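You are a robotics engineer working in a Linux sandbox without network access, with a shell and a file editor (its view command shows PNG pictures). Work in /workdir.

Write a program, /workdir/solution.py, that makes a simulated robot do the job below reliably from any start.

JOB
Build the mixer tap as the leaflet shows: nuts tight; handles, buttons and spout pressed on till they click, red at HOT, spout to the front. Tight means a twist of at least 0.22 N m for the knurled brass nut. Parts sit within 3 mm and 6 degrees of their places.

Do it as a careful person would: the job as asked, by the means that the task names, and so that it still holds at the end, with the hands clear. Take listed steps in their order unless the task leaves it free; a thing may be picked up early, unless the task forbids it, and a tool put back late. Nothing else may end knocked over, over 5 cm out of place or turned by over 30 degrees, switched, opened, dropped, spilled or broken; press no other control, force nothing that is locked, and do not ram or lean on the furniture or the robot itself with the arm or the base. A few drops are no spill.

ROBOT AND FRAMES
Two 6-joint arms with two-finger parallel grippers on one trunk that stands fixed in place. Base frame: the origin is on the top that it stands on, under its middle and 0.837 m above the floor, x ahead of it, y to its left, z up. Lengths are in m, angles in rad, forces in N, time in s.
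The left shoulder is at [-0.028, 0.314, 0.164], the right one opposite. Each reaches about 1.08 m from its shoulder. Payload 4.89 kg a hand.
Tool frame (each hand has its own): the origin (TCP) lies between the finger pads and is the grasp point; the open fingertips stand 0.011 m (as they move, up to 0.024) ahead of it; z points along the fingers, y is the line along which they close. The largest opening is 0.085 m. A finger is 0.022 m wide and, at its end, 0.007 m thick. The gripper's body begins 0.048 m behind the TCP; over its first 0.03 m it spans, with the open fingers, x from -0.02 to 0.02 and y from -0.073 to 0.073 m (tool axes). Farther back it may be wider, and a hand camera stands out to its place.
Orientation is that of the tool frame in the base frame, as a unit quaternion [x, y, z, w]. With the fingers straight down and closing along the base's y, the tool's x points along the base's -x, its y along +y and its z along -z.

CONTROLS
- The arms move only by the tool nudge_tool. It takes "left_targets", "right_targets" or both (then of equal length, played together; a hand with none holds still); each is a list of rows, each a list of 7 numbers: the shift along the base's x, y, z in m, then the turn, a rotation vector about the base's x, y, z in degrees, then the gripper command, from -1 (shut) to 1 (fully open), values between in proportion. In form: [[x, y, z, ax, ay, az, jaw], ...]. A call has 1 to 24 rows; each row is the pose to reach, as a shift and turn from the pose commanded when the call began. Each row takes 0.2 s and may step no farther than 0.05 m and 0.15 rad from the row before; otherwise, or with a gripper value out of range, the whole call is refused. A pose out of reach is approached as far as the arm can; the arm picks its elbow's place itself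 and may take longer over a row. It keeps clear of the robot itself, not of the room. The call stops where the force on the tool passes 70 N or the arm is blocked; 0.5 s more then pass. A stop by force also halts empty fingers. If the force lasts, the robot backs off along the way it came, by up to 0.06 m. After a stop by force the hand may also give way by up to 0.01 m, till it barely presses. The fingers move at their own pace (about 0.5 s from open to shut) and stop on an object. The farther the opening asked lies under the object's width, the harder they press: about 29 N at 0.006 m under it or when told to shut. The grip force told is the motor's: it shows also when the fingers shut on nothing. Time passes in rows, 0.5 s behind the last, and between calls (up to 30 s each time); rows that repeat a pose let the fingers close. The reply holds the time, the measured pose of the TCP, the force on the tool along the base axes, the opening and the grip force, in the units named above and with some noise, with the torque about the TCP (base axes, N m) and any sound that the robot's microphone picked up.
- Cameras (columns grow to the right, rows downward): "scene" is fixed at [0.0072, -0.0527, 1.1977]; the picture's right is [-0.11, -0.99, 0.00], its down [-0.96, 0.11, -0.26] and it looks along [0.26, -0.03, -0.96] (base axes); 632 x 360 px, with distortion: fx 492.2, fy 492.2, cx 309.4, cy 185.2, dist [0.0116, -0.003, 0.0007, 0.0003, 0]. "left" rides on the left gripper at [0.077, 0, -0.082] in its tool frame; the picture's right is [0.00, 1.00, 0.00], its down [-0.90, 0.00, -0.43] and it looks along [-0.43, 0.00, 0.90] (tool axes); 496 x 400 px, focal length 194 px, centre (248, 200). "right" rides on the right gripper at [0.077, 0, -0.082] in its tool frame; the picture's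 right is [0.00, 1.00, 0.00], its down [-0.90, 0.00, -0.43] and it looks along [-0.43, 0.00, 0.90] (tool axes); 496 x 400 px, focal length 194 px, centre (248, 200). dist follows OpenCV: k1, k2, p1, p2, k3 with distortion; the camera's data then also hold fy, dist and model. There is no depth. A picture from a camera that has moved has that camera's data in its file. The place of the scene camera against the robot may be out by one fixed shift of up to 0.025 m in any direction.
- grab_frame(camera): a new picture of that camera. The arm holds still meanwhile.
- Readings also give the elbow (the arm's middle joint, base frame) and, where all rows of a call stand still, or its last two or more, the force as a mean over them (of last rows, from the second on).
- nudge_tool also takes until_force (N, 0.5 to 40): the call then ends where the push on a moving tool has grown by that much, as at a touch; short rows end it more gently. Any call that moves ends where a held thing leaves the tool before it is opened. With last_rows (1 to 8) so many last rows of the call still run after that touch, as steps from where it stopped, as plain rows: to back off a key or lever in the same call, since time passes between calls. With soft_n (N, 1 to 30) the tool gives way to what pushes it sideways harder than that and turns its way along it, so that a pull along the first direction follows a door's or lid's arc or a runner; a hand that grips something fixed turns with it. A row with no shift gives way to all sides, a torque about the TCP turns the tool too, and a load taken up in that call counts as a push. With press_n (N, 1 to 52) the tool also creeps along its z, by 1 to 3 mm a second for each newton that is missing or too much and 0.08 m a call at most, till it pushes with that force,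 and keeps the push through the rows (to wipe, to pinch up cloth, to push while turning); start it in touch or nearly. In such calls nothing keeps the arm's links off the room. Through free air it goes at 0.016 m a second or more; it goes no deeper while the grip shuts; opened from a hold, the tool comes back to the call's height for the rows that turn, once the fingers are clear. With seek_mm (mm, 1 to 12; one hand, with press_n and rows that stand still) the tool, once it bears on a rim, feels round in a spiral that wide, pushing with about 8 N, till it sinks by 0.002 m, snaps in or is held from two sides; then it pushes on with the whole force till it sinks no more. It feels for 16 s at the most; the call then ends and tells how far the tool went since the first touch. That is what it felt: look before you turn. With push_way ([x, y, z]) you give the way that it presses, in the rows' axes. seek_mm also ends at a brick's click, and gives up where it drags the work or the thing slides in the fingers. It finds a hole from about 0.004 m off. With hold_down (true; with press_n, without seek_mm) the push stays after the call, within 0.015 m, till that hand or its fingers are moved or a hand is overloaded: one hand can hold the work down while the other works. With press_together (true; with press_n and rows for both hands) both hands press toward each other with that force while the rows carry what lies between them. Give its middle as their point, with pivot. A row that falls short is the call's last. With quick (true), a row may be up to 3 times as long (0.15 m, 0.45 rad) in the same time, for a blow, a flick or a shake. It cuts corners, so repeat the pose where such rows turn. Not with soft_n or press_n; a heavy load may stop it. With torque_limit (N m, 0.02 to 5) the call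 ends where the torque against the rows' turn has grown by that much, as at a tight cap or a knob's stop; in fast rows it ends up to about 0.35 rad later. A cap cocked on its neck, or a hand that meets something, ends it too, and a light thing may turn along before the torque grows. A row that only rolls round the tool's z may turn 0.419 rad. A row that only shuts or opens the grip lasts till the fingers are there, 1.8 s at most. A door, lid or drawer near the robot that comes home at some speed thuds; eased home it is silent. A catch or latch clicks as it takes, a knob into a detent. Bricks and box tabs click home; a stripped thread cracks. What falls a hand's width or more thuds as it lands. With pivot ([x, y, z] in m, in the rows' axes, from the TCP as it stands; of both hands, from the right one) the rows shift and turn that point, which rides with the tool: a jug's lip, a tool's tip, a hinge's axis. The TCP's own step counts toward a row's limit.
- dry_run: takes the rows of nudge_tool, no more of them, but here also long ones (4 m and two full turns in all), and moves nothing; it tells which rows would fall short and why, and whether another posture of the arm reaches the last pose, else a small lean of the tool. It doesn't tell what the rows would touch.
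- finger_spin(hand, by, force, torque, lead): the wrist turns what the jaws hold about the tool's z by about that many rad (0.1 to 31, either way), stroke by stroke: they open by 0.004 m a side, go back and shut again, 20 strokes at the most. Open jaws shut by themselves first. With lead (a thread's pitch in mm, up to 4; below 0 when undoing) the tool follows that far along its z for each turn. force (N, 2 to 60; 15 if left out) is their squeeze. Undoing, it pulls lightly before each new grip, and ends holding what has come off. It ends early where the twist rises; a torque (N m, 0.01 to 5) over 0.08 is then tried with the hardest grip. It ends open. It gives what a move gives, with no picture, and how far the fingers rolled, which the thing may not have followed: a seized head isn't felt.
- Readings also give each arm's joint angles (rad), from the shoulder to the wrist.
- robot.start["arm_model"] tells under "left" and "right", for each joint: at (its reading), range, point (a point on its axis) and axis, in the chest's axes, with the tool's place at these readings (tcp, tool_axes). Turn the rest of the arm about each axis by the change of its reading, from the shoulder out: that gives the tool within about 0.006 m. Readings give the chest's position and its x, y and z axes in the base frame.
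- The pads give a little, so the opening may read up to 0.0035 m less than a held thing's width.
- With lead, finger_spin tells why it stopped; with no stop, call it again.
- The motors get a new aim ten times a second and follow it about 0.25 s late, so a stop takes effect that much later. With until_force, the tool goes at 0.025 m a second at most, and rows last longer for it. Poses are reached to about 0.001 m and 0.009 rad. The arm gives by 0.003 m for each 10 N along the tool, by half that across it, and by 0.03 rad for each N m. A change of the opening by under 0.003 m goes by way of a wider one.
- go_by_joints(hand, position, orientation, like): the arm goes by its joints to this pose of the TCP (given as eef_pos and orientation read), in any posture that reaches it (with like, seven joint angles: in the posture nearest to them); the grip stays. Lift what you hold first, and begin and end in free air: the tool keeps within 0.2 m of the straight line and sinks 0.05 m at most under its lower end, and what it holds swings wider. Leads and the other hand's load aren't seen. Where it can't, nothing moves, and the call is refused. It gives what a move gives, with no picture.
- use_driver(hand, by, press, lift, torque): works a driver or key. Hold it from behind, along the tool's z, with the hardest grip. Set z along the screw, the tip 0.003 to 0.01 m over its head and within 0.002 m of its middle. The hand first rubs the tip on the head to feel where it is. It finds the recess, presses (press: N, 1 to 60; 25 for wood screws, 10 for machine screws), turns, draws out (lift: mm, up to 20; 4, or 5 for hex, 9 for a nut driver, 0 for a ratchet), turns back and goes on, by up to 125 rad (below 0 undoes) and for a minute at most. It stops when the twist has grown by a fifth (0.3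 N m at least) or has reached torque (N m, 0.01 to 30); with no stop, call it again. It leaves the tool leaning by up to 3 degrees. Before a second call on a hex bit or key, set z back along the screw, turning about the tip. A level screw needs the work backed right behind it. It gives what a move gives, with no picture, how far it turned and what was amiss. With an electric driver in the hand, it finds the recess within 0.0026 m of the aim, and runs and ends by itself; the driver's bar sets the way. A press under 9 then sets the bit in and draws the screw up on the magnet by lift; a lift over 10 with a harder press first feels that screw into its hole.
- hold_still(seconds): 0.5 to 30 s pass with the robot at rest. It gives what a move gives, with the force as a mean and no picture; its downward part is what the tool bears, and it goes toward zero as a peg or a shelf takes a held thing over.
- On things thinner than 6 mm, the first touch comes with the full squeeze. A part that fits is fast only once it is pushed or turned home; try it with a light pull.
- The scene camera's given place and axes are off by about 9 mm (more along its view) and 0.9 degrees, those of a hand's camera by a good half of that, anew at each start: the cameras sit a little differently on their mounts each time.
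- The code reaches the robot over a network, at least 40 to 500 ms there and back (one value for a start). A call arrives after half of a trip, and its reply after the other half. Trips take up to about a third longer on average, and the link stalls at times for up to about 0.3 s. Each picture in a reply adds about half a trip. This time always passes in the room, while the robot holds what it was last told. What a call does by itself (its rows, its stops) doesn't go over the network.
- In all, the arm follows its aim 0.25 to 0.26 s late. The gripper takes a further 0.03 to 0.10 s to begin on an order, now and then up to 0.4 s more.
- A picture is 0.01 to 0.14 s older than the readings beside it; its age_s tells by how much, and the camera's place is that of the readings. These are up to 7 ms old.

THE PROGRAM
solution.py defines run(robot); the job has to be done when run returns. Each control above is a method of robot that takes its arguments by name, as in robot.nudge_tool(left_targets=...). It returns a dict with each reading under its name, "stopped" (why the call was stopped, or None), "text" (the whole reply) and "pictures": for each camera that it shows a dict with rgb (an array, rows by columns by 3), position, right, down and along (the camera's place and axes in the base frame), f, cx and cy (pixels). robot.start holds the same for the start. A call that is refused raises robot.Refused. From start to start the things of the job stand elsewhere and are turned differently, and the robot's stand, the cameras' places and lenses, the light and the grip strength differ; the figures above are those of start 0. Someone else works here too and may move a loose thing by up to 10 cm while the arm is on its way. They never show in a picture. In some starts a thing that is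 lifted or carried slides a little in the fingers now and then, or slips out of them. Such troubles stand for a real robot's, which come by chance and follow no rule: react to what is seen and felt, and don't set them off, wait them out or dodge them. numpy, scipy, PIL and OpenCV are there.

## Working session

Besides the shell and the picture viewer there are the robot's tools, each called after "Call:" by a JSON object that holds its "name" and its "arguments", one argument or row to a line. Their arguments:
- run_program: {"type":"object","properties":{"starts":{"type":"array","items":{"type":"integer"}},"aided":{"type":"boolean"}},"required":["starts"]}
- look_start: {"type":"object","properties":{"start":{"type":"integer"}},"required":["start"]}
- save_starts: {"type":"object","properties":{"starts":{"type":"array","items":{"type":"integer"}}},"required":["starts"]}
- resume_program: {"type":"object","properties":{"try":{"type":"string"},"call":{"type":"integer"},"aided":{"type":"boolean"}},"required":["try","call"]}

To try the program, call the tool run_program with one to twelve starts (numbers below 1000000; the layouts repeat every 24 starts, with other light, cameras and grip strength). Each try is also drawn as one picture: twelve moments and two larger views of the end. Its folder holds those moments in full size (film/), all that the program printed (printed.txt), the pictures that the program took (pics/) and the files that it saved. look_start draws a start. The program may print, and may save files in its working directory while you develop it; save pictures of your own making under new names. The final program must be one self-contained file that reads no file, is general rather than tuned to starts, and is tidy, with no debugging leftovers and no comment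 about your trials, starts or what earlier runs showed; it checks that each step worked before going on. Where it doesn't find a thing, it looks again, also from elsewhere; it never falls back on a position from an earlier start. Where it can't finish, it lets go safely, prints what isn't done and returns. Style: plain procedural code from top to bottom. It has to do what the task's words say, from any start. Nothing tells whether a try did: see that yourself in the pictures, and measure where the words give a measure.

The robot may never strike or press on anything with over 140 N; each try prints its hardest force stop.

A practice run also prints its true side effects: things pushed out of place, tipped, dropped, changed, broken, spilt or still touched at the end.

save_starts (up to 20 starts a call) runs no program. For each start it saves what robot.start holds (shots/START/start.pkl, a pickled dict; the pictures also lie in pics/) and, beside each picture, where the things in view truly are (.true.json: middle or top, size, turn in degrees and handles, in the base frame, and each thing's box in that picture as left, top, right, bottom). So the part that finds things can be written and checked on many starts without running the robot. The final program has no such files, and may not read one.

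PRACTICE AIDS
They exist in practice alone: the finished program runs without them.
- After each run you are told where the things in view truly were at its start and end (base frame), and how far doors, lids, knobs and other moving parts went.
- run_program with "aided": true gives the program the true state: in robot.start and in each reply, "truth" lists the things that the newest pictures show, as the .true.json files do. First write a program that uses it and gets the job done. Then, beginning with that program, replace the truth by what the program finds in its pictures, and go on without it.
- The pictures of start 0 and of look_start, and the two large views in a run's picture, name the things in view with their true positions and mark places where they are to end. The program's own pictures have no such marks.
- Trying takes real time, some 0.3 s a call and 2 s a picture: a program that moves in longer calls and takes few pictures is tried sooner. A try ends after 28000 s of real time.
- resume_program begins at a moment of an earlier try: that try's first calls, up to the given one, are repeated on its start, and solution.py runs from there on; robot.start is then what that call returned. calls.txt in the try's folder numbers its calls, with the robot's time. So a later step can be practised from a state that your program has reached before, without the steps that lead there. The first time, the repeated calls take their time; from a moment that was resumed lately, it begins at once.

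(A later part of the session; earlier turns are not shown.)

```bash
cd /workdir && ls && wc -l src/*.py && cat src/a_head.py src/b_robot.py src/c_kit.py
```

```text
__pycache__
build.sh
cache
calib.py
dev.py
dev0.py
devtail.py
e1.py
e2.py
e3.py
e4.py
e5.py
e6.py
e7.py
e8.py
e9.py
ev.sh
explib.py
fake.py
flow.py
geo.py
hs.py
kin.py
layouts.pkl
layouts.py
lg.sh
mk.sh
moved.py
old
par.sh
pics
pops.py
prep.py
quick.py
rate.py
rect.py
rest.py
runs
sheet.py
shots
slips.py
sm.sh
solution.py
src
start0
state.py
sub.py
t1.py
t10.py
t11.py
t12.py
t13.py
t14.py
t15.py
t16.py
t17.py
t18.py
t19.py
t2.py
t20.py
t21.py
t22.py
t23.py
t24.py
t25.py
t26.py
t27.py
t28.py
t29.py
t3.py
t30.py
t31.py
t32.py
t33.py
t34.py
t4.py
t40.py
t41.py
t42.py
t43.py
t44.py
t45.py
t46.py
t47.py
t5.py
t6.py
t7.py
t8.py
t9.py
t_cal.py
tl.sh
truthlist.py
tt.sh
v
wall.py
x1.py
x2.py
x3.py
x4.py
   87 src/a_head.py
  141 src/b_robot.py
   90 src/c_kit.py
   75 src/d_room.py
  199 src/e_move.py
  125 src/f_cam.py
  100 src/g_fit.py
  257 src/h_find.py
   79 src/i_look.py
  150 src/j_grip.py
  322 src/k_steps.py
   64 src/z_run.py
 1689 total
"""Builds the two-handle mixer tap in the order of its leaflet."""
import itertools
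import re
from types import SimpleNamespace

import cv2
import numpy as np
from scipy.ndimage import maximum_filter
from scipy.optimize import least_squares
from scipy.spatial.distance import cdist
from scipy.spatial.transform import Rotation

MM = 0.001
DEG = np.pi / 180
EX, EY, UP = np.eye(3)
HANDS = ("left", "right")
now = SimpleNamespace()  # what the program knows of the robot and of the things round it


class Trouble(Exception):
    """A step did not work; it may be tried again."""


def length(v):
    return np.linalg.norm(v, axis=-1)


def unit(v):
    return v / (length(v)[..., None] + 1e-12)


def dot(a, b):
    return (a * b).sum(-1)


def wrap(angle, period=2 * np.pi):
    return (angle + period / 2) % period - period / 2


def turn(vector):
    return Rotation.from_rotvec(vector).as_matrix()


def turn_between(start, end):
    return Rotation.from_matrix(end @ start.T).as_rotvec()


def heading(angle):
    return np.stack([np.cos(angle), np.sin(angle), 0.0 * angle], -1)


def bearing(v):
    return np.arctan2(v[..., 1], v[..., 0])


def level(v):
    return v * [1, 1, 0]


def frame_about(axis):
    """Axes with this z and a level y."""
    hinge = np.cross(UP, axis)
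    hinge = unit(hinge) if length(hinge) > 1e-6 else EY
    return np.column_stack([np.cross(hinge, axis), hinge, axis])


def tilt_of(axes):
    return np.arccos(np.clip(axes[2, 2], -1, 1))


def pointing(yaw, lean=0.0):
    """Tool axes: fingers down, leaning toward the yaw; the camera is on the far side from it."""
    ahead, lean = heading(np.asarray(yaw, float)), np.asarray(lean, float)[..., None]
    x, z = -ahead * np.cos(lean) - UP * np.sin(lean), ahead * np.sin(lean) - UP * np.cos(lean)
    return np.stack([x, np.cross(z, x), z], -1)


def ring(radius, height, count=48):
    return radius * heading(np.arange(count) * 2 * np.pi / count) + height * UP


def spread(corners, step):
    """Points on the line through the corners, at most a step apart."""
    corners = np.asarray(corners, float)
    legs = [np.linspace(a, b, int(np.ceil(length(b - a) / step)), endpoint=False) for a, b in zip(corners, corners[1:])]
    return np.vstack(legs + [corners[-1:]])


# ---------------------------------------------------------------- the robot's build

SIDE = {"left": -1, "right": 1}
UPPER_ARM, FOREARM, WRIST_OUT, WRIST_ACROSS, HAND_LENGTH = 0.425, 0.392, 0.1, 0.134, 0.242
JOINT_LOW, JOINT_HIGH = np.array([[-2.94, -1.6, 0.35, -1.1, 0.35, -3.0], [2.94, 1.9, 2.73, 4.7, 2.8, 3.0]])
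FULL_OPENING = 0.085
PAD_HALF_WIDTH = 0.011


def other(hand):
    return HANDS[hand == "left"]


def arm_base(hand):
    return np.array([0.06, -0.42 * SIDE[hand], 0.164])


def arm_chain(hand, joints):
    """The places of an arm's joints, from its foot to the TCP, and the tool's axes."""
    side, (swing, shoulder, elbow, wrist, bend, roll) = SIDE[hand], np.moveaxis(joints, -1, 0)[..., None]
    ahead = heading(side * swing[..., 0])
    across = side * np.cross(UP, ahead)
    slope = shoulder + elbow - wrist
    out, below = np.cos(slope) * ahead - np.sin(slope) * UP, -np.sin(slope) * ahead - np.cos(slope) * UP
    z = np.sin(bend) * below + np.cos(bend) * across
    x = -np.cos(roll) * out - side * np.sin(roll) * np.cross(z, out)
    links = [arm_base(hand) + 0 * ahead, 0.138 * across, UPPER_ARM * (np.sin(shoulder) * ahead + np.cos(shoulder) * UP),
             -0.131 * across, FOREARM * (np.sin(shoulder + elbow) * ahead + np.cos(shoulder + elbow) * UP),
             0.127 * across, WRIST_OUT * out, HAND_LENGTH * z]
    return np.cumsum(np.stack(links, -2), -2), np.stack([x, np.cross(z, x), z], -1)


def tool_pose(hand, joints):
    chain, tool = arm_chain(hand, joints)
    return chain[..., -1, :], tool


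def joints_for(hand, tcp, tool):
    """Joint angles, elbow up, for these tool poses; not a number where the arm can't take the pose."""
    side, z = SIDE[hand], tool[..., 2]
    wrist = tcp - HAND_LENGTH * z - arm_base(hand)
    with np.errstate(invalid="ignore"):
        swing = wrap(bearing(wrist) - side * np.arcsin(WRIST_ACROSS / length(level(wrist))))
        ahead = heading(swing)
        across = side * np.cross(UP, ahead)
        below = unit(z - dot(z, across)[..., None] * across)
        out = side * np.cross(below, across)
        reach = wrist - WRIST_OUT * out
        far, high = dot(reach, ahead), reach[..., 2]
        elbow = np.arccos((far ** 2 + high ** 2 - UPPER_ARM ** 2 - FOREARM ** 2) / (2 * UPPER_ARM * FOREARM))
    shoulder = np.arctan2(far, high) - np.arctan2(FOREARM * np.sin(elbow), UPPER_ARM + FOREARM * np.cos(elbow))
    slope = np.arctan2(-out[..., 2], dot(out, ahead))
    roll = np.arctan2(-side * dot(tool[..., 0], np.cross(z, out)), -dot(tool[..., 0], out))
    joints = np.stack([side * swing, shoulder, elbow, wrap(shoulder + elbow - slope - 1.8) + 1.8,
                       np.arctan2(dot(z, below), dot(z, across)), roll + 0 * swing], -1)
    return np.where(((joints > JOINT_LOW) & (joints < JOINT_HIGH)).all(-1, keepdims=True), joints, np.nan)


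def tip_reach(width):
    """How far the fingertips stand ahead of the TCP at this opening."""
    return 0.024 - 0.0565 + np.sqrt(0.0565 ** 2 - (width / 2 - 0.0065) ** 2)


def hand_boxes(width):
    """Low and high corners, in the tool frame, of boxes round the hand's +y half: six of the gripper, three behind."""
    half, tip = width / 2 / MM, tip_reach(width) / MM
    boxes = np.array([(-11, 11, half, half + 7, tip - 38, tip), (-10, 10, half + 7, half + 13, tip - 42, tip - 6),
                      (-14, 14, half, half + 22, tip - 52, tip - 39), (-18, 18, half * 0.8, half + 33, tip - 66, tip - 46),
                      (-19, 19, half * 0.4, min(half + 45, 73), -95, tip - 66), (-20, 20, 0, 30, -100, -49),
                      (-58, -32, 0, 18, -122, -79), (60, 102, 0, 17, -117, -80), (36, 70, 0, 8, -122, -99)]) * MM
    return boxes[:, 0::2], boxes[:, 1::2]


def hand_corners(width):
    low, high = hand_boxes(width)
    corners = np.concatenate([low + (high - low) * pick for pick in itertools.product((0, 0.5, 1), (0, 1), (0, 1))])
    return np.concatenate([corners, corners * [1, -1, 1]])


# Balls along the arm: the link of the chain, how far along it, the radius.
ARM_BALLS = np.array([(link, along, radius) for link, first, last, count, radius in
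                      [(0, 0, 1.15, 4, 0.064), (1, 0.12, 1, 9, 0.058), (2, -0.15, 1, 3, 0.06), (3, 0.12, 1, 9, 0.046),
                       (4, -0.1, 1.1, 4, 0.046), (5, -0.2, 1.1, 4, 0.046), (6, -0.05, 0.52, 6, 0.042)]
                      for along in np.linspace(first, last, count)])
INNER_ARM, WRIST = ARM_BALLS[:, 0] < 2, ARM_BALLS[:, 0] > 3


def arm_balls(chain):
    link = ARM_BALLS[:, 0].astype(int)
    return chain[..., link, :] + ARM_BALLS[:, 1:2] * (chain[..., link + 1, :] - chain[..., link, :])


def with_radius(points, radius):
    return np.concatenate([points, np.broadcast_to(radius, points.shape[:-1])[..., None]], -1)


def trunk_balls():
    """The arms' feet and the camera's pole between them, as rows of x, y, z and radius."""
    feet = [(*arm_base(hand)[:2], z, r) for hand in HANDS for z, r in ((0, 0.088), (0.035, 0.086), (0.07, 0.08), (0.115, 0.078))]
    pole = [(0.02, 0, z, 0.072) for z in (0.01, 0.05, 0.09)] + [(-0.025, 0, z, 0.02) for z in np.arange(0.15, 0.7, 0.025)]
    return np.array(feet + pole)


def gap_to_boxes(points, low, high):
    """Distances from points (..., 3) to boxes; below zero inside."""
    beyond = np.maximum(low - points[..., None, :], points[..., None, :] - high)
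    return length(np.maximum(beyond, 0)) + np.minimum(beyond.max(-1), 0)


def hand_gap(tcp, tool, width, balls):
    """For each tool pose, the least distance from the hand's boxes to the balls (x, y, z, radius)."""
    local = np.einsum("nmi,nij->nmj", balls[..., :3] - tcp[:, None], tool)
    local[..., 1] = abs(local[..., 1])
    pose, ball = np.nonzero(length(local - [0.02, 0, -0.055]) - balls[..., 3] < 0.135)
    low, high = hand_boxes(width)
    gaps = np.full(len(tcp), 0.03)
    radii = np.broadcast_to(balls[..., 3], local.shape[:2])[pose, ball]
    np.minimum.at(gaps, pose, gap_to_boxes(local[pose, ball], low, high).min(-1, initial=1) - radii)
    return gaps


def ball_gap(centres, radii, balls):
    """For each set of centres (n, m, 3), the least distance from its balls to the other balls."""
    if not len(balls):
        return np.ones(len(centres))
    gaps = (cdist(centres.reshape(-1, 3), balls[:, :3]) - balls[:, 3]).min(1)
    return (gaps.reshape(centres.shape[:2]) - radii).min(1)


def robot_gap(hand, joints, width, other_joints):
    """For each posture, the room to spare between the arm and itself, the trunk and the other arm."""
    chain, tool = arm_chain(hand, joints)
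    balls, radii = arm_balls(chain), ARM_BALLS[:, 2]
    other_chain, other_tool = arm_chain(other(hand), other_joints)
    other_hand = other_chain[-1] + hand_corners(FULL_OPENING)[::2] @ other_tool.T
    fixed = np.vstack([trunk_balls(), with_radius(arm_balls(other_chain), radii + 0.016), with_radius(other_hand, 0.03)])
    folded = length(balls[:, WRIST, None] - balls[:, None, INNER_ARM]) - radii[WRIST, None] - radii[INNER_ARM] - 0.02
    outer = ARM_BALLS[:, 0] > 1
    return np.min([ball_gap(balls[:, outer], radii[outer], fixed), folded.min((1, 2)), hand_gap(chain[:, -1], tool, width, fixed) - 0.01,
                   hand_gap(chain[:, -1], tool, width, with_radius(balls, radii + 0.022)[:, ~WRIST])], 0)


# ---------------------------------------------------------------- the kit

def shape(pieces=(), loops=(), rods=(), slab=None, studs=(), bore=((-1, 0),)):
    """A shape from measures in mm, its foot at the origin.

    pieces: convex round bodies as (radius, height) from below; loops: further edges that show; rods: (end, end, radius);
    slab: half length, half width and height of a flat base; studs: (x, y, radius, top) of what stands on it;
    bore: its hollow as (radius, height) from below.
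    """
    balls = [with_radius(ring(r, z, int(r + 3)), 0.0) for piece in pieces for r, z in spread(piece, 8)]
    balls += [with_radius(spread([a, b], r), r) for a, b, r in rods]
    balls += [with_radius(ring(r, z, int(r + 3)) + [x, y, 0], 0.0) for x, y, r, top in studs for z in np.arange(top, 12, -8)]
    if slab:
        rim = np.array([(1, 1, 1), (-1, 1, 1), (-1, -1, 1), (1, -1, 1), (1, 1, 1)]) * slab
        loops, balls = [spread(rim, 10)[:-1], *loops], balls + [with_radius(spread(rim, 6), 0.0)]
    balls = np.vstack(balls) * MM
    low, high = (balls[:, :3] - balls[:, 3:]).min(0), (balls[:, :3] + balls[:, 3:]).max(0)
    return SimpleNamespace(pieces=[np.array(piece) * MM for piece in pieces], loops=[loop * MM for loop in loops],
                           rods=[(np.array(a) * MM, np.array(b) * MM, r * MM) for a, b, r in rods], slab=slab and np.array(slab) * MM,
                           bore=np.array(bore) * MM, balls=balls, middle=(low + high) / 2, height=high[2],
                           size=(length(balls[:, :3] - (low + high) / 2) + balls[:, 3]).max())


FOOT = [[(9, 0), (9, 8)], [(12.5, 8), (12.5, 10.5)]]
SWAN_NECK = [(0, 0, 30)] + [(52 - 52 * np.cos(a), 0, 63 + 52 * np.sin(a)) for a in np.linspace(0, np.pi, 9)] + [(104, 0, 44)]
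CROSS = [EX, EY, -EX, -EY]
BUTTON = shape([[(8.8, 0), (8.8, 8.5), (7.8, 10)]], [ring(3.9, 0)])
PEDESTALS = np.array([(-97.5, 119 - 60 * k, 19) for k in range(5)])
SHAPES = {
    "seal": shape([[(8.6, 0), (9, 0.6), (9, 5.4), (8.6, 6)]], [ring(3.8, 6), ring(3.8, 0)]),
    "riser": shape(FOOT + [[(7.5, 10.5), (7.5, 102)]], [ring(7.5, 102)]),
    "cartridge": shape(FOOT + [[(8.9, 10.5), (8.9, 26), (8.3, 26.6)], [(3.9, 26.6), (3.9, 52), (3.2, 52.6)]]),
    "nut": shape([[(18, 0), (18, 14.3), (17.3, 15)]], [ring(17.7, 14.7), ring(10, 15), ring(10, 12), ring(13.7, 0), ring(17.7, 0)],
                 bore=[(13.7, 11.9), (9.8, 12)]),
    "cover": shape([[(22, 0), (22, 17), (21, 23), (18, 28), (13, 32.5), (8, 34)]], [ring(4.7, 34), ring(21.5, 0)],
                   bore=[(20.5, 17), (16.5, 28), (4.7, 33)]),
    "handle": shape([[(9, 0), (9, 22), (8, 23)], [(3.5, 23), (3.5, 29)]],
                    rods=[(way * a + 17 * UP, way * 22.5 + 17 * UP, r) for way in CROSS for a, r in ((10, 3.7), (22.45, 5.8))]),
    "red button": BUTTON,
    "blue button": BUTTON,
    "spring": shape([[(12, 0), (12, 60)]], [ring(9, 60), ring(9, 0)]),
    "collar": shape([[(14, 0), (14, 10)]], [ring(14, 10), ring(14, 0), ring(8.5, 10), ring(8.5, 0)], bore=[(8.5, 0)]),
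    "spout": shape([[(12, 0), (12, 24)]], rods=[(a, b, 8) for a, b in zip(SWAN_NECK, SWAN_NECK[1:])]),
    "socket": shape([[(25, 14), (25, 16.5), (22, 20)], [(22, 20), (22, 43.6)], [(13, 45.5), (13, 56)]],
                    [ring(22, 43.6), ring(13, 56), ring(10.3, 56)]),
    "plate": shape(slab=(120, 55, 12), loops=[ring(8.5, 12) + [x, -38, 0] for x in (-90, 90)],
                   rods=[((18 * k, 0, 28), (58 * k, 0, 28), 12) for k in (-1, 1)]),
    "tray": shape(slab=(128.5, 149, 10), studs=[(x, y, r, top + pin) for x, y, top in PEDESTALS for r, pin in ((6, 0), (3, 6))]
                  + [(97.5, y, 13, 16) for y in (123, 73, 24)] + [(32.5, y, 15, 13) for y in (114, 38)] + [(32.5, y, 3.5, 26) for y in (-36, -115)]
                  + [(-32.5, y, 10, 13) for y in (118, 56, -7, -64)] + [(-32.5, -123, 8, 28), (97.5, -28, 7, 30), (97.5, -132, 8, 44)]),
}
SOCKET_SPACING, RED_DOT, BLUE_DOT = 0.076, np.array([-0.09, -0.038, 0]), np.array([0.09, -0.038, 0])


def thing(kind, origin, axes=np.eye(3)):
    return SimpleNamespace(kind=kind, shape=SHAPES[kind], origin=np.asarray(origin, float), axes=axes)


def shifted(part, shift, spin=np.eye(3), pivot=np.zeros(3)):
    return thing(part.kind, pivot + shift + spin @ (part.origin - pivot), spin @ part.axes)


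def upended(part):
    return shifted(part, np.zeros(3), turn(part.axes[:, 0] * np.pi), middle_of(part))


def without(parts, part):
    return [each for each in parts if each is not part]


def middle_of(part):
    return part.origin + part.axes @ part.shape.middle


def balls_of(parts):
    return np.vstack([np.zeros((0, 4))] + [with_radius(p.origin + p.shape.balls[:, :3] @ p.axes.T, p.shape.balls[:, 3]) for p in parts])


def inside(form, points, skin):
    """Which points, in a shape's own frame, lie deeper than the skin in it."""
    radii, found = np.hypot(points[..., 0], points[..., 1]), np.zeros(points.shape[:-1], bool)
    for piece in form.pieces:
        found |= radii < np.interp(points[..., 2], piece[:, 1], piece[:, 0], left=0, right=0) - skin
    found &= radii > np.interp(points[..., 2], form.bore[:, 1], form.bore[:, 0]) + skin
    for a, b, radius in form.rods:
        along = np.clip((points - a) @ (b - a) / dot(b - a, b - a), 0, 1)
        found |= length(points - a - along[..., None] * (b - a)) < radius - skin
    return found
```

```bash
cd /workdir && cat src/d_room.py src/e_move.py src/f_cam.py
```

```text
# ---------------------------------------------------------------- room to move

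# Space that the arms keep out of, as low and high corners: wall, wall cupboards, the sink's side and its tap, the counter's end.
KEEP_OUT = np.array([[(0.68, -2, -1), (2, 2, 2)], [(0.36, -2, 0.64), (2, 2, 2)], [(0, 0.6, -1), (2, 2, 2)],
                     [(0.48, 0.2, -1), (2, 0.5, 0.4)], [(-0.15, -2, -1), (2, -0.77, 0.26)], [(-0.15, -2, -1), (0.06, -0.6, 0.14)]])
LEAFLET_LEAN, LEAFLET_LENGTH, LEAFLET_WIDTH = 36 * DEG, 0.328, 0.42
TRAVEL_FLOOR, TRAVEL_GAP = 0.062, 0.018


def things():
    return [now.tray] * bool(now.tray) + now.tap + now.loose


def travel_floor():
    """The height that a travelling hand keeps over: that of the small parts, or of a taller one whose place is not known."""
    return max([TRAVEL_FLOOR] + [SHAPES[kind].height + 0.015 for kind in RESTS if missing(kind)])


def leaflet_block(foot, width):
    return foot, turn(EY * LEAFLET_LEAN), np.array([-0.004, -width / 2, 0]), np.array([0.2, width / 2, LEAFLET_LENGTH])


def room_gap(points):
    """Distances from points to the room's fittings and the leaflet."""
    foot, axes, low, high = now.leaflet
    return np.minimum(gap_to_boxes(points, KEEP_OUT[:, 0], KEEP_OUT[:, 1]).min(-1),
                      gap_to_boxes((points - foot) @ axes, low[None], high[None])[..., 0])


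def ground_gap(points, parts):
    """Distances from points to the counter and the slabs on it. Height is well known, so it counts threefold."""
    stretch = np.array([1, 1, 3])
    gaps = [3 * points[..., 2]]
    for part in parts:
        if part.shape.slab is not None:
            high = part.shape.slab[None] * stretch
            gaps.append(gap_to_boxes((points - part.origin) @ part.axes * stretch, -high, high)[..., 0])
    return np.min(gaps, 0)


def carried(tcp, tool, points):
    return tcp[:, None] + np.einsum("nij,mj->nmi", tool, points)


def balls_near(parts, places, reach):
    balls = balls_of(parts)
    return balls[((balls[:, :3] > places.min(0) - reach) & (balls[:, :3] < places.max(0) + reach)).all(1)]


def scene_gap(hand, joints, width, parts):
    """For each posture, how near the hand and the arm come to these things and the room."""
    chain, tool = arm_chain(hand, joints)
    tcp, outer = chain[:, -1], ARM_BALLS[:, 0] > 0
    corners, arm, radii = carried(tcp, tool, hand_corners(width)), arm_balls(chain)[:, outer], ARM_BALLS[outer, 2]
    return np.min([hand_gap(tcp, tool, width, balls_near(parts, tcp, 0.17)), ground_gap(corners, parts).min(1),
                   room_gap(corners[:, ::2]).min(1), (np.minimum(room_gap(arm), arm[..., 2] - 0.015) - radii).min(1),
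                   ball_gap(arm[:, -14:], radii[-14:] + 0.005, balls_of(parts)[::9])], 0)


def travel_gap(hand, joints):
    """As scene_gap for the hand with its load, kept over the travel floor; -1 where it meets the robot."""
    width = max(now.jaw[hand], width_of(hand))
    tcp, tool = tool_pose(hand, joints)
    gaps, lowest = scene_gap(hand, joints, width, things()), carried(tcp, tool, hand_corners(width))[..., 2].min(1)
    if now.load:
        balls = balls_of([now.load])
        balls = balls[::1 + len(balls) // 45]
        load = carried(tcp, tool, balls[:, :3])
        gaps = np.min([gaps, ball_gap(load, balls[:, 3], balls_near(things(), tcp, 0.17)), (room_gap(load) - balls[:, 3]).min(1),
                       ball_gap(load, balls[:, 3], trunk_balls())], 0)
        lowest = np.minimum(lowest, load[..., 2].min(1))
    free = robot_gap(hand, joints, width, joints_of(other(hand))) > -0.004
    return np.where(free, np.minimum(gaps, lowest - travel_floor()), -1)


# ---------------------------------------------------------------- moving

PARKED = {"left": joints_for("left", np.array([0.27, 0.33, 0.28]), pointing(-90 * DEG)),
          "right": np.array([-2.9, 0.1, 1.5, 1.6, np.pi / 2, 0])}
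GIVE = 0.0003  # how far the arm yields to a newton along the tool
DOWN = [0, 0, -1]


def call(name, **arguments):
    try:
        reply = getattr(now.robot, name)(**arguments)
    except now.robot.Refused as refusal:
        raise Trouble(f"the robot refused a move: {refusal}")
    if "left_eef_pos" in reply:
        now.reading = reply
    for sound in re.findall("snap|click|pop", str(reply.get("heard"))):
        now.clicked = sound != "pop"
    return reply


def pose_of(hand):
    return np.array(now.reading[hand + "_eef_pos"]), Rotation.from_quat(now.reading[hand + "_orientation"]).as_matrix()


def joints_of(hand):
    return np.delete(now.reading[hand + "_joint angles"], 2)


def width_of(hand):
    return float(np.clip(now.reading[hand + "_grip_width"], 0, FULL_OPENING))


def held_part(hand):
    tcp, tool = pose_of(hand)
    return shifted(now.load, tcp, tool)


def rows_for(hand, path):
    start, axes = now.aim[hand]
    jaw = now.jaw[hand] / FULL_OPENING * 2 - 1
    return {hand + "_targets": [np.concatenate([tcp - start, turn_between(axes, tool) / DEG, [jaw]]).tolist() for tcp, tool in path]}


def force_on(hand):
    return np.array(now.reading[hand + "_wrist_force"])


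def toward(start, end, share):
    return start[0] + (end[0] - start[0]) * share, turn(turn_between(start[1], end[1]) * share) @ start[1]


def aim_after(hand, path, arrived, options):
    """The pose that the robot now aims at. It isn't told, so in free air the reckoning is drawn toward the readings."""
    (tcp, tool), force = pose_of(hand), force_on(hand)
    if "press_n" in options:
        return level(path[-1][0]) + (tcp - GIVE * force) * UP, path[-1][1]
    if arrived:
        share = 0.35 if length(tcp - path[-1][0]) < 0.0018 else 0.7
        return toward(path[-1], (tcp, tool), share * (length(force) < 2.5 and "torque_limit" not in options))
    if "until_force" in options:
        way = path[-1][0] - now.aim[hand][0]
        return toward(now.aim[hand], path[-1], dot(tcp - now.aim[hand][0], way) / (dot(way, way) + 1e-12))
    return tcp, tool


def play(hand, path, **options):
    """Takes the tool through these poses. Tells whether it came to the last one."""
    while path:
        near = list(itertools.takewhile(lambda pose: length(turn_between(now.aim[hand][1], pose[1])) < 2.15, path[:24]))
        reply = call("nudge_tool", **rows_for(hand, near), **options)
        tcp, tool = pose_of(hand)
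        arrived = not reply["stopped"] and length(tcp - near[-1][0]) < 0.006 and length(turn_between(tool, near[-1][1])) < 0.06
        now.aim[hand] = aim_after(hand, near, arrived, options)
        if now.load and (width_of(hand) < 0.004 or "left the tool" in str(reply["stopped"])):
            now.load, now.lost_at = None, level(tcp)
            raise Trouble("a part slipped out of the fingers")
        if not arrived:
            return False
        path = path[len(near):]
    return True


def straight(hand, tcp, tool=None, step=0.04, **options):
    start = now.aim[hand]
    end = tcp, start[1] if tool is None else tool
    count = max(1, int(np.ceil(max(length(tcp - start[0]) / step, length(turn_between(start[1], end[1])) / 0.12))))
    return play(hand, [toward(start, end, k / count) for k in range(1, count + 1)], **options)


def stay(hand, rows=1, **options):
    return play(hand, [now.aim[hand]] * rows, **options)


def press(hand, push):
    stay(hand, 6, press_n=float(push), push_way=DOWN)


def ease_off(hand):
    """Raises the aim till the hand bears on nothing."""
    straight(hand, now.aim[hand][0] + GIVE * force_on(hand) * UP)


def set_jaw(hand, width):
    now.jaw[hand] = min(width, FULL_OPENING)
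    stay(hand, 2)


def between(hand, stops, step, turn_step):
    """Postures from stop to stop, evenly by the joints, with the tool going no more than a step each time."""
    postures = [stops[0]]
    for start, end in zip(stops, stops[1:]):
        tcp, tool = tool_pose(hand, np.linspace(start, end, 9))
        turns = Rotation.from_matrix(tool[1:] @ tool[:-1].transpose(0, 2, 1)).magnitude()
        count = int(np.ceil(8 * max(length(np.diff(tcp, axis=0)).max() / step, turns.max() / turn_step) - 0.02))
        postures += list(np.linspace(start, end, count + 1)[1:])
    return np.array(postures)


def lowest_clear(hand, tcp, tool):
    """The lowest place, at or over this one, from which the hand can travel; else the one with the most room."""
    places = tcp + np.arange(0, 0.24, 0.008)[:, None] * UP
    postures = joints_for(hand, places, np.broadcast_to(tool, (len(places), 3, 3)))
    postures = postures[np.cumsum(np.isnan(postures[:, 0])) == 0]
    return places[np.minimum(travel_gap(hand, postures), TRAVEL_GAP).argmax()] if len(postures) else tcp


def at_height(hand, joints, height, or_higher=True):
    tcp, tool = tool_pose(hand, joints)
    moved = joints_for(hand, level(tcp) + max(height, tcp[2] * or_higher) * UP, tool)
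    return joints if np.isnan(moved[0]) else moved


def route(hand, start, goal):
    """Postures to pass on a clear way from the start to the goal, as low as may be; with a load it rises late."""
    needed = min(TRAVEL_GAP, *travel_gap(hand, np.array([start, goal]))) - 0.003
    heights, chance = [tool_pose(hand, joints)[0][2] for joints in (start, goal)], np.random.default_rng(0)
    tries = [(min(heights) + 0.025 * k, late, 0) for k in range(10) for late in ((0.7, 0.35, 0) if now.load else (0,))]
    tries += [(chance.uniform(min(heights), 0.34), 0, chance.normal(0, [0.2, 0.15, 0.2, 0.2, 0.1, 0.6])) for _ in range(110)]
    for height, late, aside in tries:
        low = at_height(hand, start + (goal - start) * late, heights[0], False)
        ends = [at_height(hand, joints, height) for joints in (low, goal)]
        middle = at_height(hand, np.clip((ends[0] + ends[1]) / 2 + aside, JOINT_LOW + 0.01, JOINT_HIGH - 0.01), height)
        stops = [start, low, ends[0], middle, ends[1], goal]
        if all(travel_gap(hand, between(hand, stops, step, step * 9)).min() >= needed for step in (0.05, 0.013)):
            return stops
    raise Trouble(f"there is no clear way for the {hand} arm")


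def lift_clear(hand):
    tcp, tool = now.aim[hand]
    top = lowest_clear(hand, tcp, tool)
    if top[2] > tcp[2]:
        straight(hand, top, step=0.025)


def travel(hand, goal):
    lift_clear(hand)
    start = joints_for(hand, *now.aim[hand])
    stops = route(hand, joints_of(hand) if np.isnan(start[0]) else start, goal)
    if not play(hand, list(zip(*tool_pose(hand, between(hand, stops, 0.03 if now.load else 0.044, 0.12)[1:])))):
        raise Trouble(f"the {hand} arm was held up on its way")


def go(hand, tcp, tool):
    """Takes the hand to this pose, or as near over it as it can travel."""
    if now.busy != hand:
        park(other(hand))
        now.busy = hand
    top = lowest_clear(hand, tcp, tool)
    goal = joints_for(hand, top, tool)
    if np.isnan(goal[0]):
        raise Trouble(f"the {hand} arm does not reach that far")
    travel(hand, goal)


def home_in(hand, tcp, tool):
    """Aims at a pose close by again and again, till the hand rests in it as nearly as the arm's play allows."""
    for _ in range(4):
        play(hand, [(tcp, tool)] * 2)
        if length((pose_of(hand)[0] - tcp) * [1, 1, 0.4]) < 0.0005:
            return


def come_down(hand, tcp, tool):
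    """Lowers the hand to this pose, feeling for things in the way."""
    for above in (0.009, 0):
        if not straight(hand, tcp + above * UP, tool, step=0.004, until_force=5):
            raise Trouble("something is in the way of the hand")
    home_in(hand, tcp, tool)


def park(hand):
    goal = PARKED[hand].copy()
    if hand == "right":
        goal[5] = np.clip(joints_of(hand)[5], -2.5, 2.5)
    if abs(joints_of(hand) - goal).max() > 0.1:
        travel(hand, goal)


# ---------------------------------------------------------------- pictures

CAMERA_PLACE, CAMERA_AXES = np.array([0.077, 0, -0.082]), turn(EY * -25.5 * DEG) @ turn(UP * np.pi / 2)
# The edges that show on a finger, in mm from the middle of its pad's tip.
FINGER_EDGES = [[(-11, 0.1, -12), (-11, 0.1, -34)], [(11, 1.55, -8), (11, 1.55, -32)], [(8, 0.8, 0.35), (8, 5, 0.35)]]


def make_view(hand, picture, tcp, tool, width, robot_balls):
    """A hand camera's picture with its colour planes, their slopes and the hand's pose."""
    logs = cv2.GaussianBlur(np.log(picture["rgb"].astype(np.float32) + 10), (0, 0), 0.6)
    red, green, blue = cv2.split(logs)
    planes = cv2.merge([(red + green + blue) / 3, 1.5 * (red - green), 1.5 * (green - blue)])
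    place, axes = tcp + tool @ CAMERA_PLACE, tool @ CAMERA_AXES
    return SimpleNamespace(planes=planes, du=cv2.Sobel(planes, -1, 1, 0, scale=1 / 8), dv=cv2.Sobel(planes, -1, 0, 1, scale=1 / 8),
                           f=picture["f"], centre=np.array([picture["cx"], picture["cy"]]) - 0.5, given=(place, axes),
                           place=place, axes=axes, tcp=tcp, tool=tool, width=width, robot=robot_balls, hand=hand,
                           held=[], cells=None, edges=None)


def correct_view(view, mount):
    place, axes = view.given
    view.place, view.axes = place + axes @ mount[:3] * MM, axes @ turn(mount[3:] * DEG)
    return view


def project(view, points):
    local = (points - view.place) @ view.axes
    return view.centre + view.f * local[..., :2] / np.maximum(local[..., 2:], 0.01)


def rays(view, pixels):
    flat = (pixels - view.centre) / view.f
    return np.concatenate([flat, np.ones_like(flat[..., :1])], -1) @ view.axes.T


def sample(image, pixels):
    grid = pixels.reshape(-1, pixels.shape[-2], 2).astype(np.float32)
    values = cv2.remap(image, grid, None, cv2.INTER_LINEAR, borderMode=cv2.BORDER_REPLICATE)
    return values.reshape(pixels.shape[:-1] + image.shape[2:])


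def in_sight(view, points, margin=MM):
    """Which points lie in the picture and are not hidden by the robot."""
    pixels = project(view, points)
    clear = ((pixels > 2) & (pixels < np.array(view.planes.shape[1::-1]) - 3)).all(-1)
    eye, way = (view.place - view.tcp) @ view.tool, (points - view.place) @ view.tool + 1e-9
    low, high = (corners[:6] for corners in hand_boxes(view.width))
    for mirror in ([1, 1, 1], [1, -1, 1]):
        a, b = (((corners * mirror - eye) / way[..., None, :]) for corners in (low - margin, high + margin))
        enter, leave = np.minimum(a, b).max(-1), np.maximum(a, b).min(-1)
        clear &= ~((enter < leave) & (enter < 1) & (leave > 0)).any(-1)
    centres, radii = view.robot[:, :3] - view.place, view.robot[:, 3]
    passing = unit(points - view.place) @ centres.T
    hit = (dot(centres, centres) - passing ** 2 < radii ** 2) & (passing > 0) & (passing < length(points - view.place)[..., None])
    return clear & ~hit.any(-1)


def keypoints(view):
    grey = view.planes[..., 0]
    grey = np.clip(128 + 170 * (grey - cv2.GaussianBlur(grey, (0, 0), 12)), 0, 255).astype(np.uint8)
    points, marks = cv2.SIFT_create(2000, contrastThreshold=0.02, enable_precise_upscale=True).detectAndCompute(grey, None)
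    pixels = np.array([p.pt for p in points])
    keep = in_sight(view, view.place + rays(view, pixels), 0.006)
    flat = np.column_stack([(pixels - view.centre) / view.f, np.ones(len(pixels))])
    return flat[keep], np.sqrt(marks / marks.sum(1, keepdims=True))[keep]


def finger_edges(views, mount):
    """Points on the edges of the open fingers as the first view has them, the pixels where they show, and the edges' normals."""
    view, width = correct_view(views[0], mount), np.mean([view.width for view in views])
    lines = [(spread(line, 2) * MM + [0, width / 2, tip_reach(width)]) * [1, side, 1] for line in FINGER_EDGES for side in (1, -1)]
    lines = [view.tcp + line @ view.tool.T for line in lines]
    normals = np.vstack([unit(np.gradient(project(view, line), axis=0))[:, ::-1] * [1, -1] for line in lines])
    points, offsets = np.vstack(lines), np.arange(-3, 3.1, 0.25)
    grey = np.exp(np.median([view.planes[..., 0] for view in views], 0))
    across = project(view, points)[:, None] + normals[:, None] * offsets[:, None]
    weights = (sample(grey, across + normals[:, None] / 2) - sample(grey, across - normals[:, None] / 2)) ** 4 + 1e-9
    return points, project(view, points) + normals * (weights @ offsets / weights.sum(1))[:, None], normals


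def calibrate(views):
    """How a hand camera really sits (mm, degrees), by the room and the open fingers; and the points matched."""
    found = [keypoints(view) for view in views]
    pairs = [(i, j, found[i][0][a.queryIdx], found[j][0][a.trainIdx])
             for i, j in itertools.combinations(range(len(views)), 2)
             for a, b in cv2.BFMatcher().knnMatch(found[i][1], found[j][1], k=2) if a.distance < 0.8 * b.distance]
    first, second, flat_a, flat_b = (np.array(column) for column in zip(*pairs))
    places, axes = (np.array([view.given[k] for view in views]) for k in (0, 1))

    def meet(mount):
        """How far (px) the two rays of each match miss each other, where they meet, how far off, and px per m of depth."""
        eyes, looks = places + axes @ mount[:3] * MM, axes @ turn(mount[3:] * DEG)
        a, b = np.einsum("nij,nj->ni", looks[first], flat_a), np.einsum("nij,nj->ni", looks[second], flat_b)
        base, normal = eyes[second] - eyes[first], np.cross(a, b)
        s, t = (dot(np.cross(base, way), normal) / dot(normal, normal) for way in (b, a))
        points, scale = (eyes[first] + a * s[:, None] + eyes[second] + b * t[:, None]) / 2, views[0].f / np.hypot(s, t)
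        return dot(base, unit(normal)) * scale, points, np.minimum(s, t), length(normal) * scale

    def misfit(mount, good, on_top):
        gaps, points, _, parallax = meet(mount)
        return np.concatenate([gaps[good], 0.7 * (points[:, 2] * parallax)[on_top], mount[:3] * 0.02, mount[3:] * 0.1,
                               2 * dot(project(correct_view(views[0], mount), on_fingers) - shown, normals)])

    mount, on_fingers, shown, normals = np.zeros(6), np.zeros((0, 3)), np.zeros((0, 2)), np.zeros((0, 2))
    for gate, soft in ((15, 4), (4, 1), (1.5, 0.3), (1.5, 0.5), (1, 0.3)):
        gaps, points, depth, parallax = meet(mount)
        good = (abs(gaps) < gate) & (depth > 0.07) & (depth < 0.7) & (points[:, 2] > -0.03)
        on_top = good & (points[:, 0] < 0.13) & (abs(points[:, 2]) < 0.004) & (gate < 2)
        mount = least_squares(misfit, mount, loss="cauchy", f_scale=soft, args=(good, on_top)).x
        if gate < 2:
            on_fingers, shown, normals = finger_edges(views, mount)
    gaps, points, depth, parallax = meet(mount)
    return mount, points[good & (abs(gaps) < 0.5) & (parallax > 120)]


def take_view(hand):
    call("hold_still", seconds=0.5)
    picture = call("grab_frame", camera=hand)["pictures"][hand]
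    arms = [with_radius(arm_balls(arm_chain(side, joints_of(side))[0]), ARM_BALLS[:, 2] - 0.004) for side in (hand, other(hand))]
    robot_balls = np.vstack([arms[0][~WRIST], arms[1], trunk_balls()[:11] - [0, 0, 0, 0.016]])
    view = correct_view(make_view(hand, picture, *pose_of(hand), width_of(hand), robot_balls), now.mount[hand])
    view.held = [held_part(hand)] if now.load else []
    return view
```

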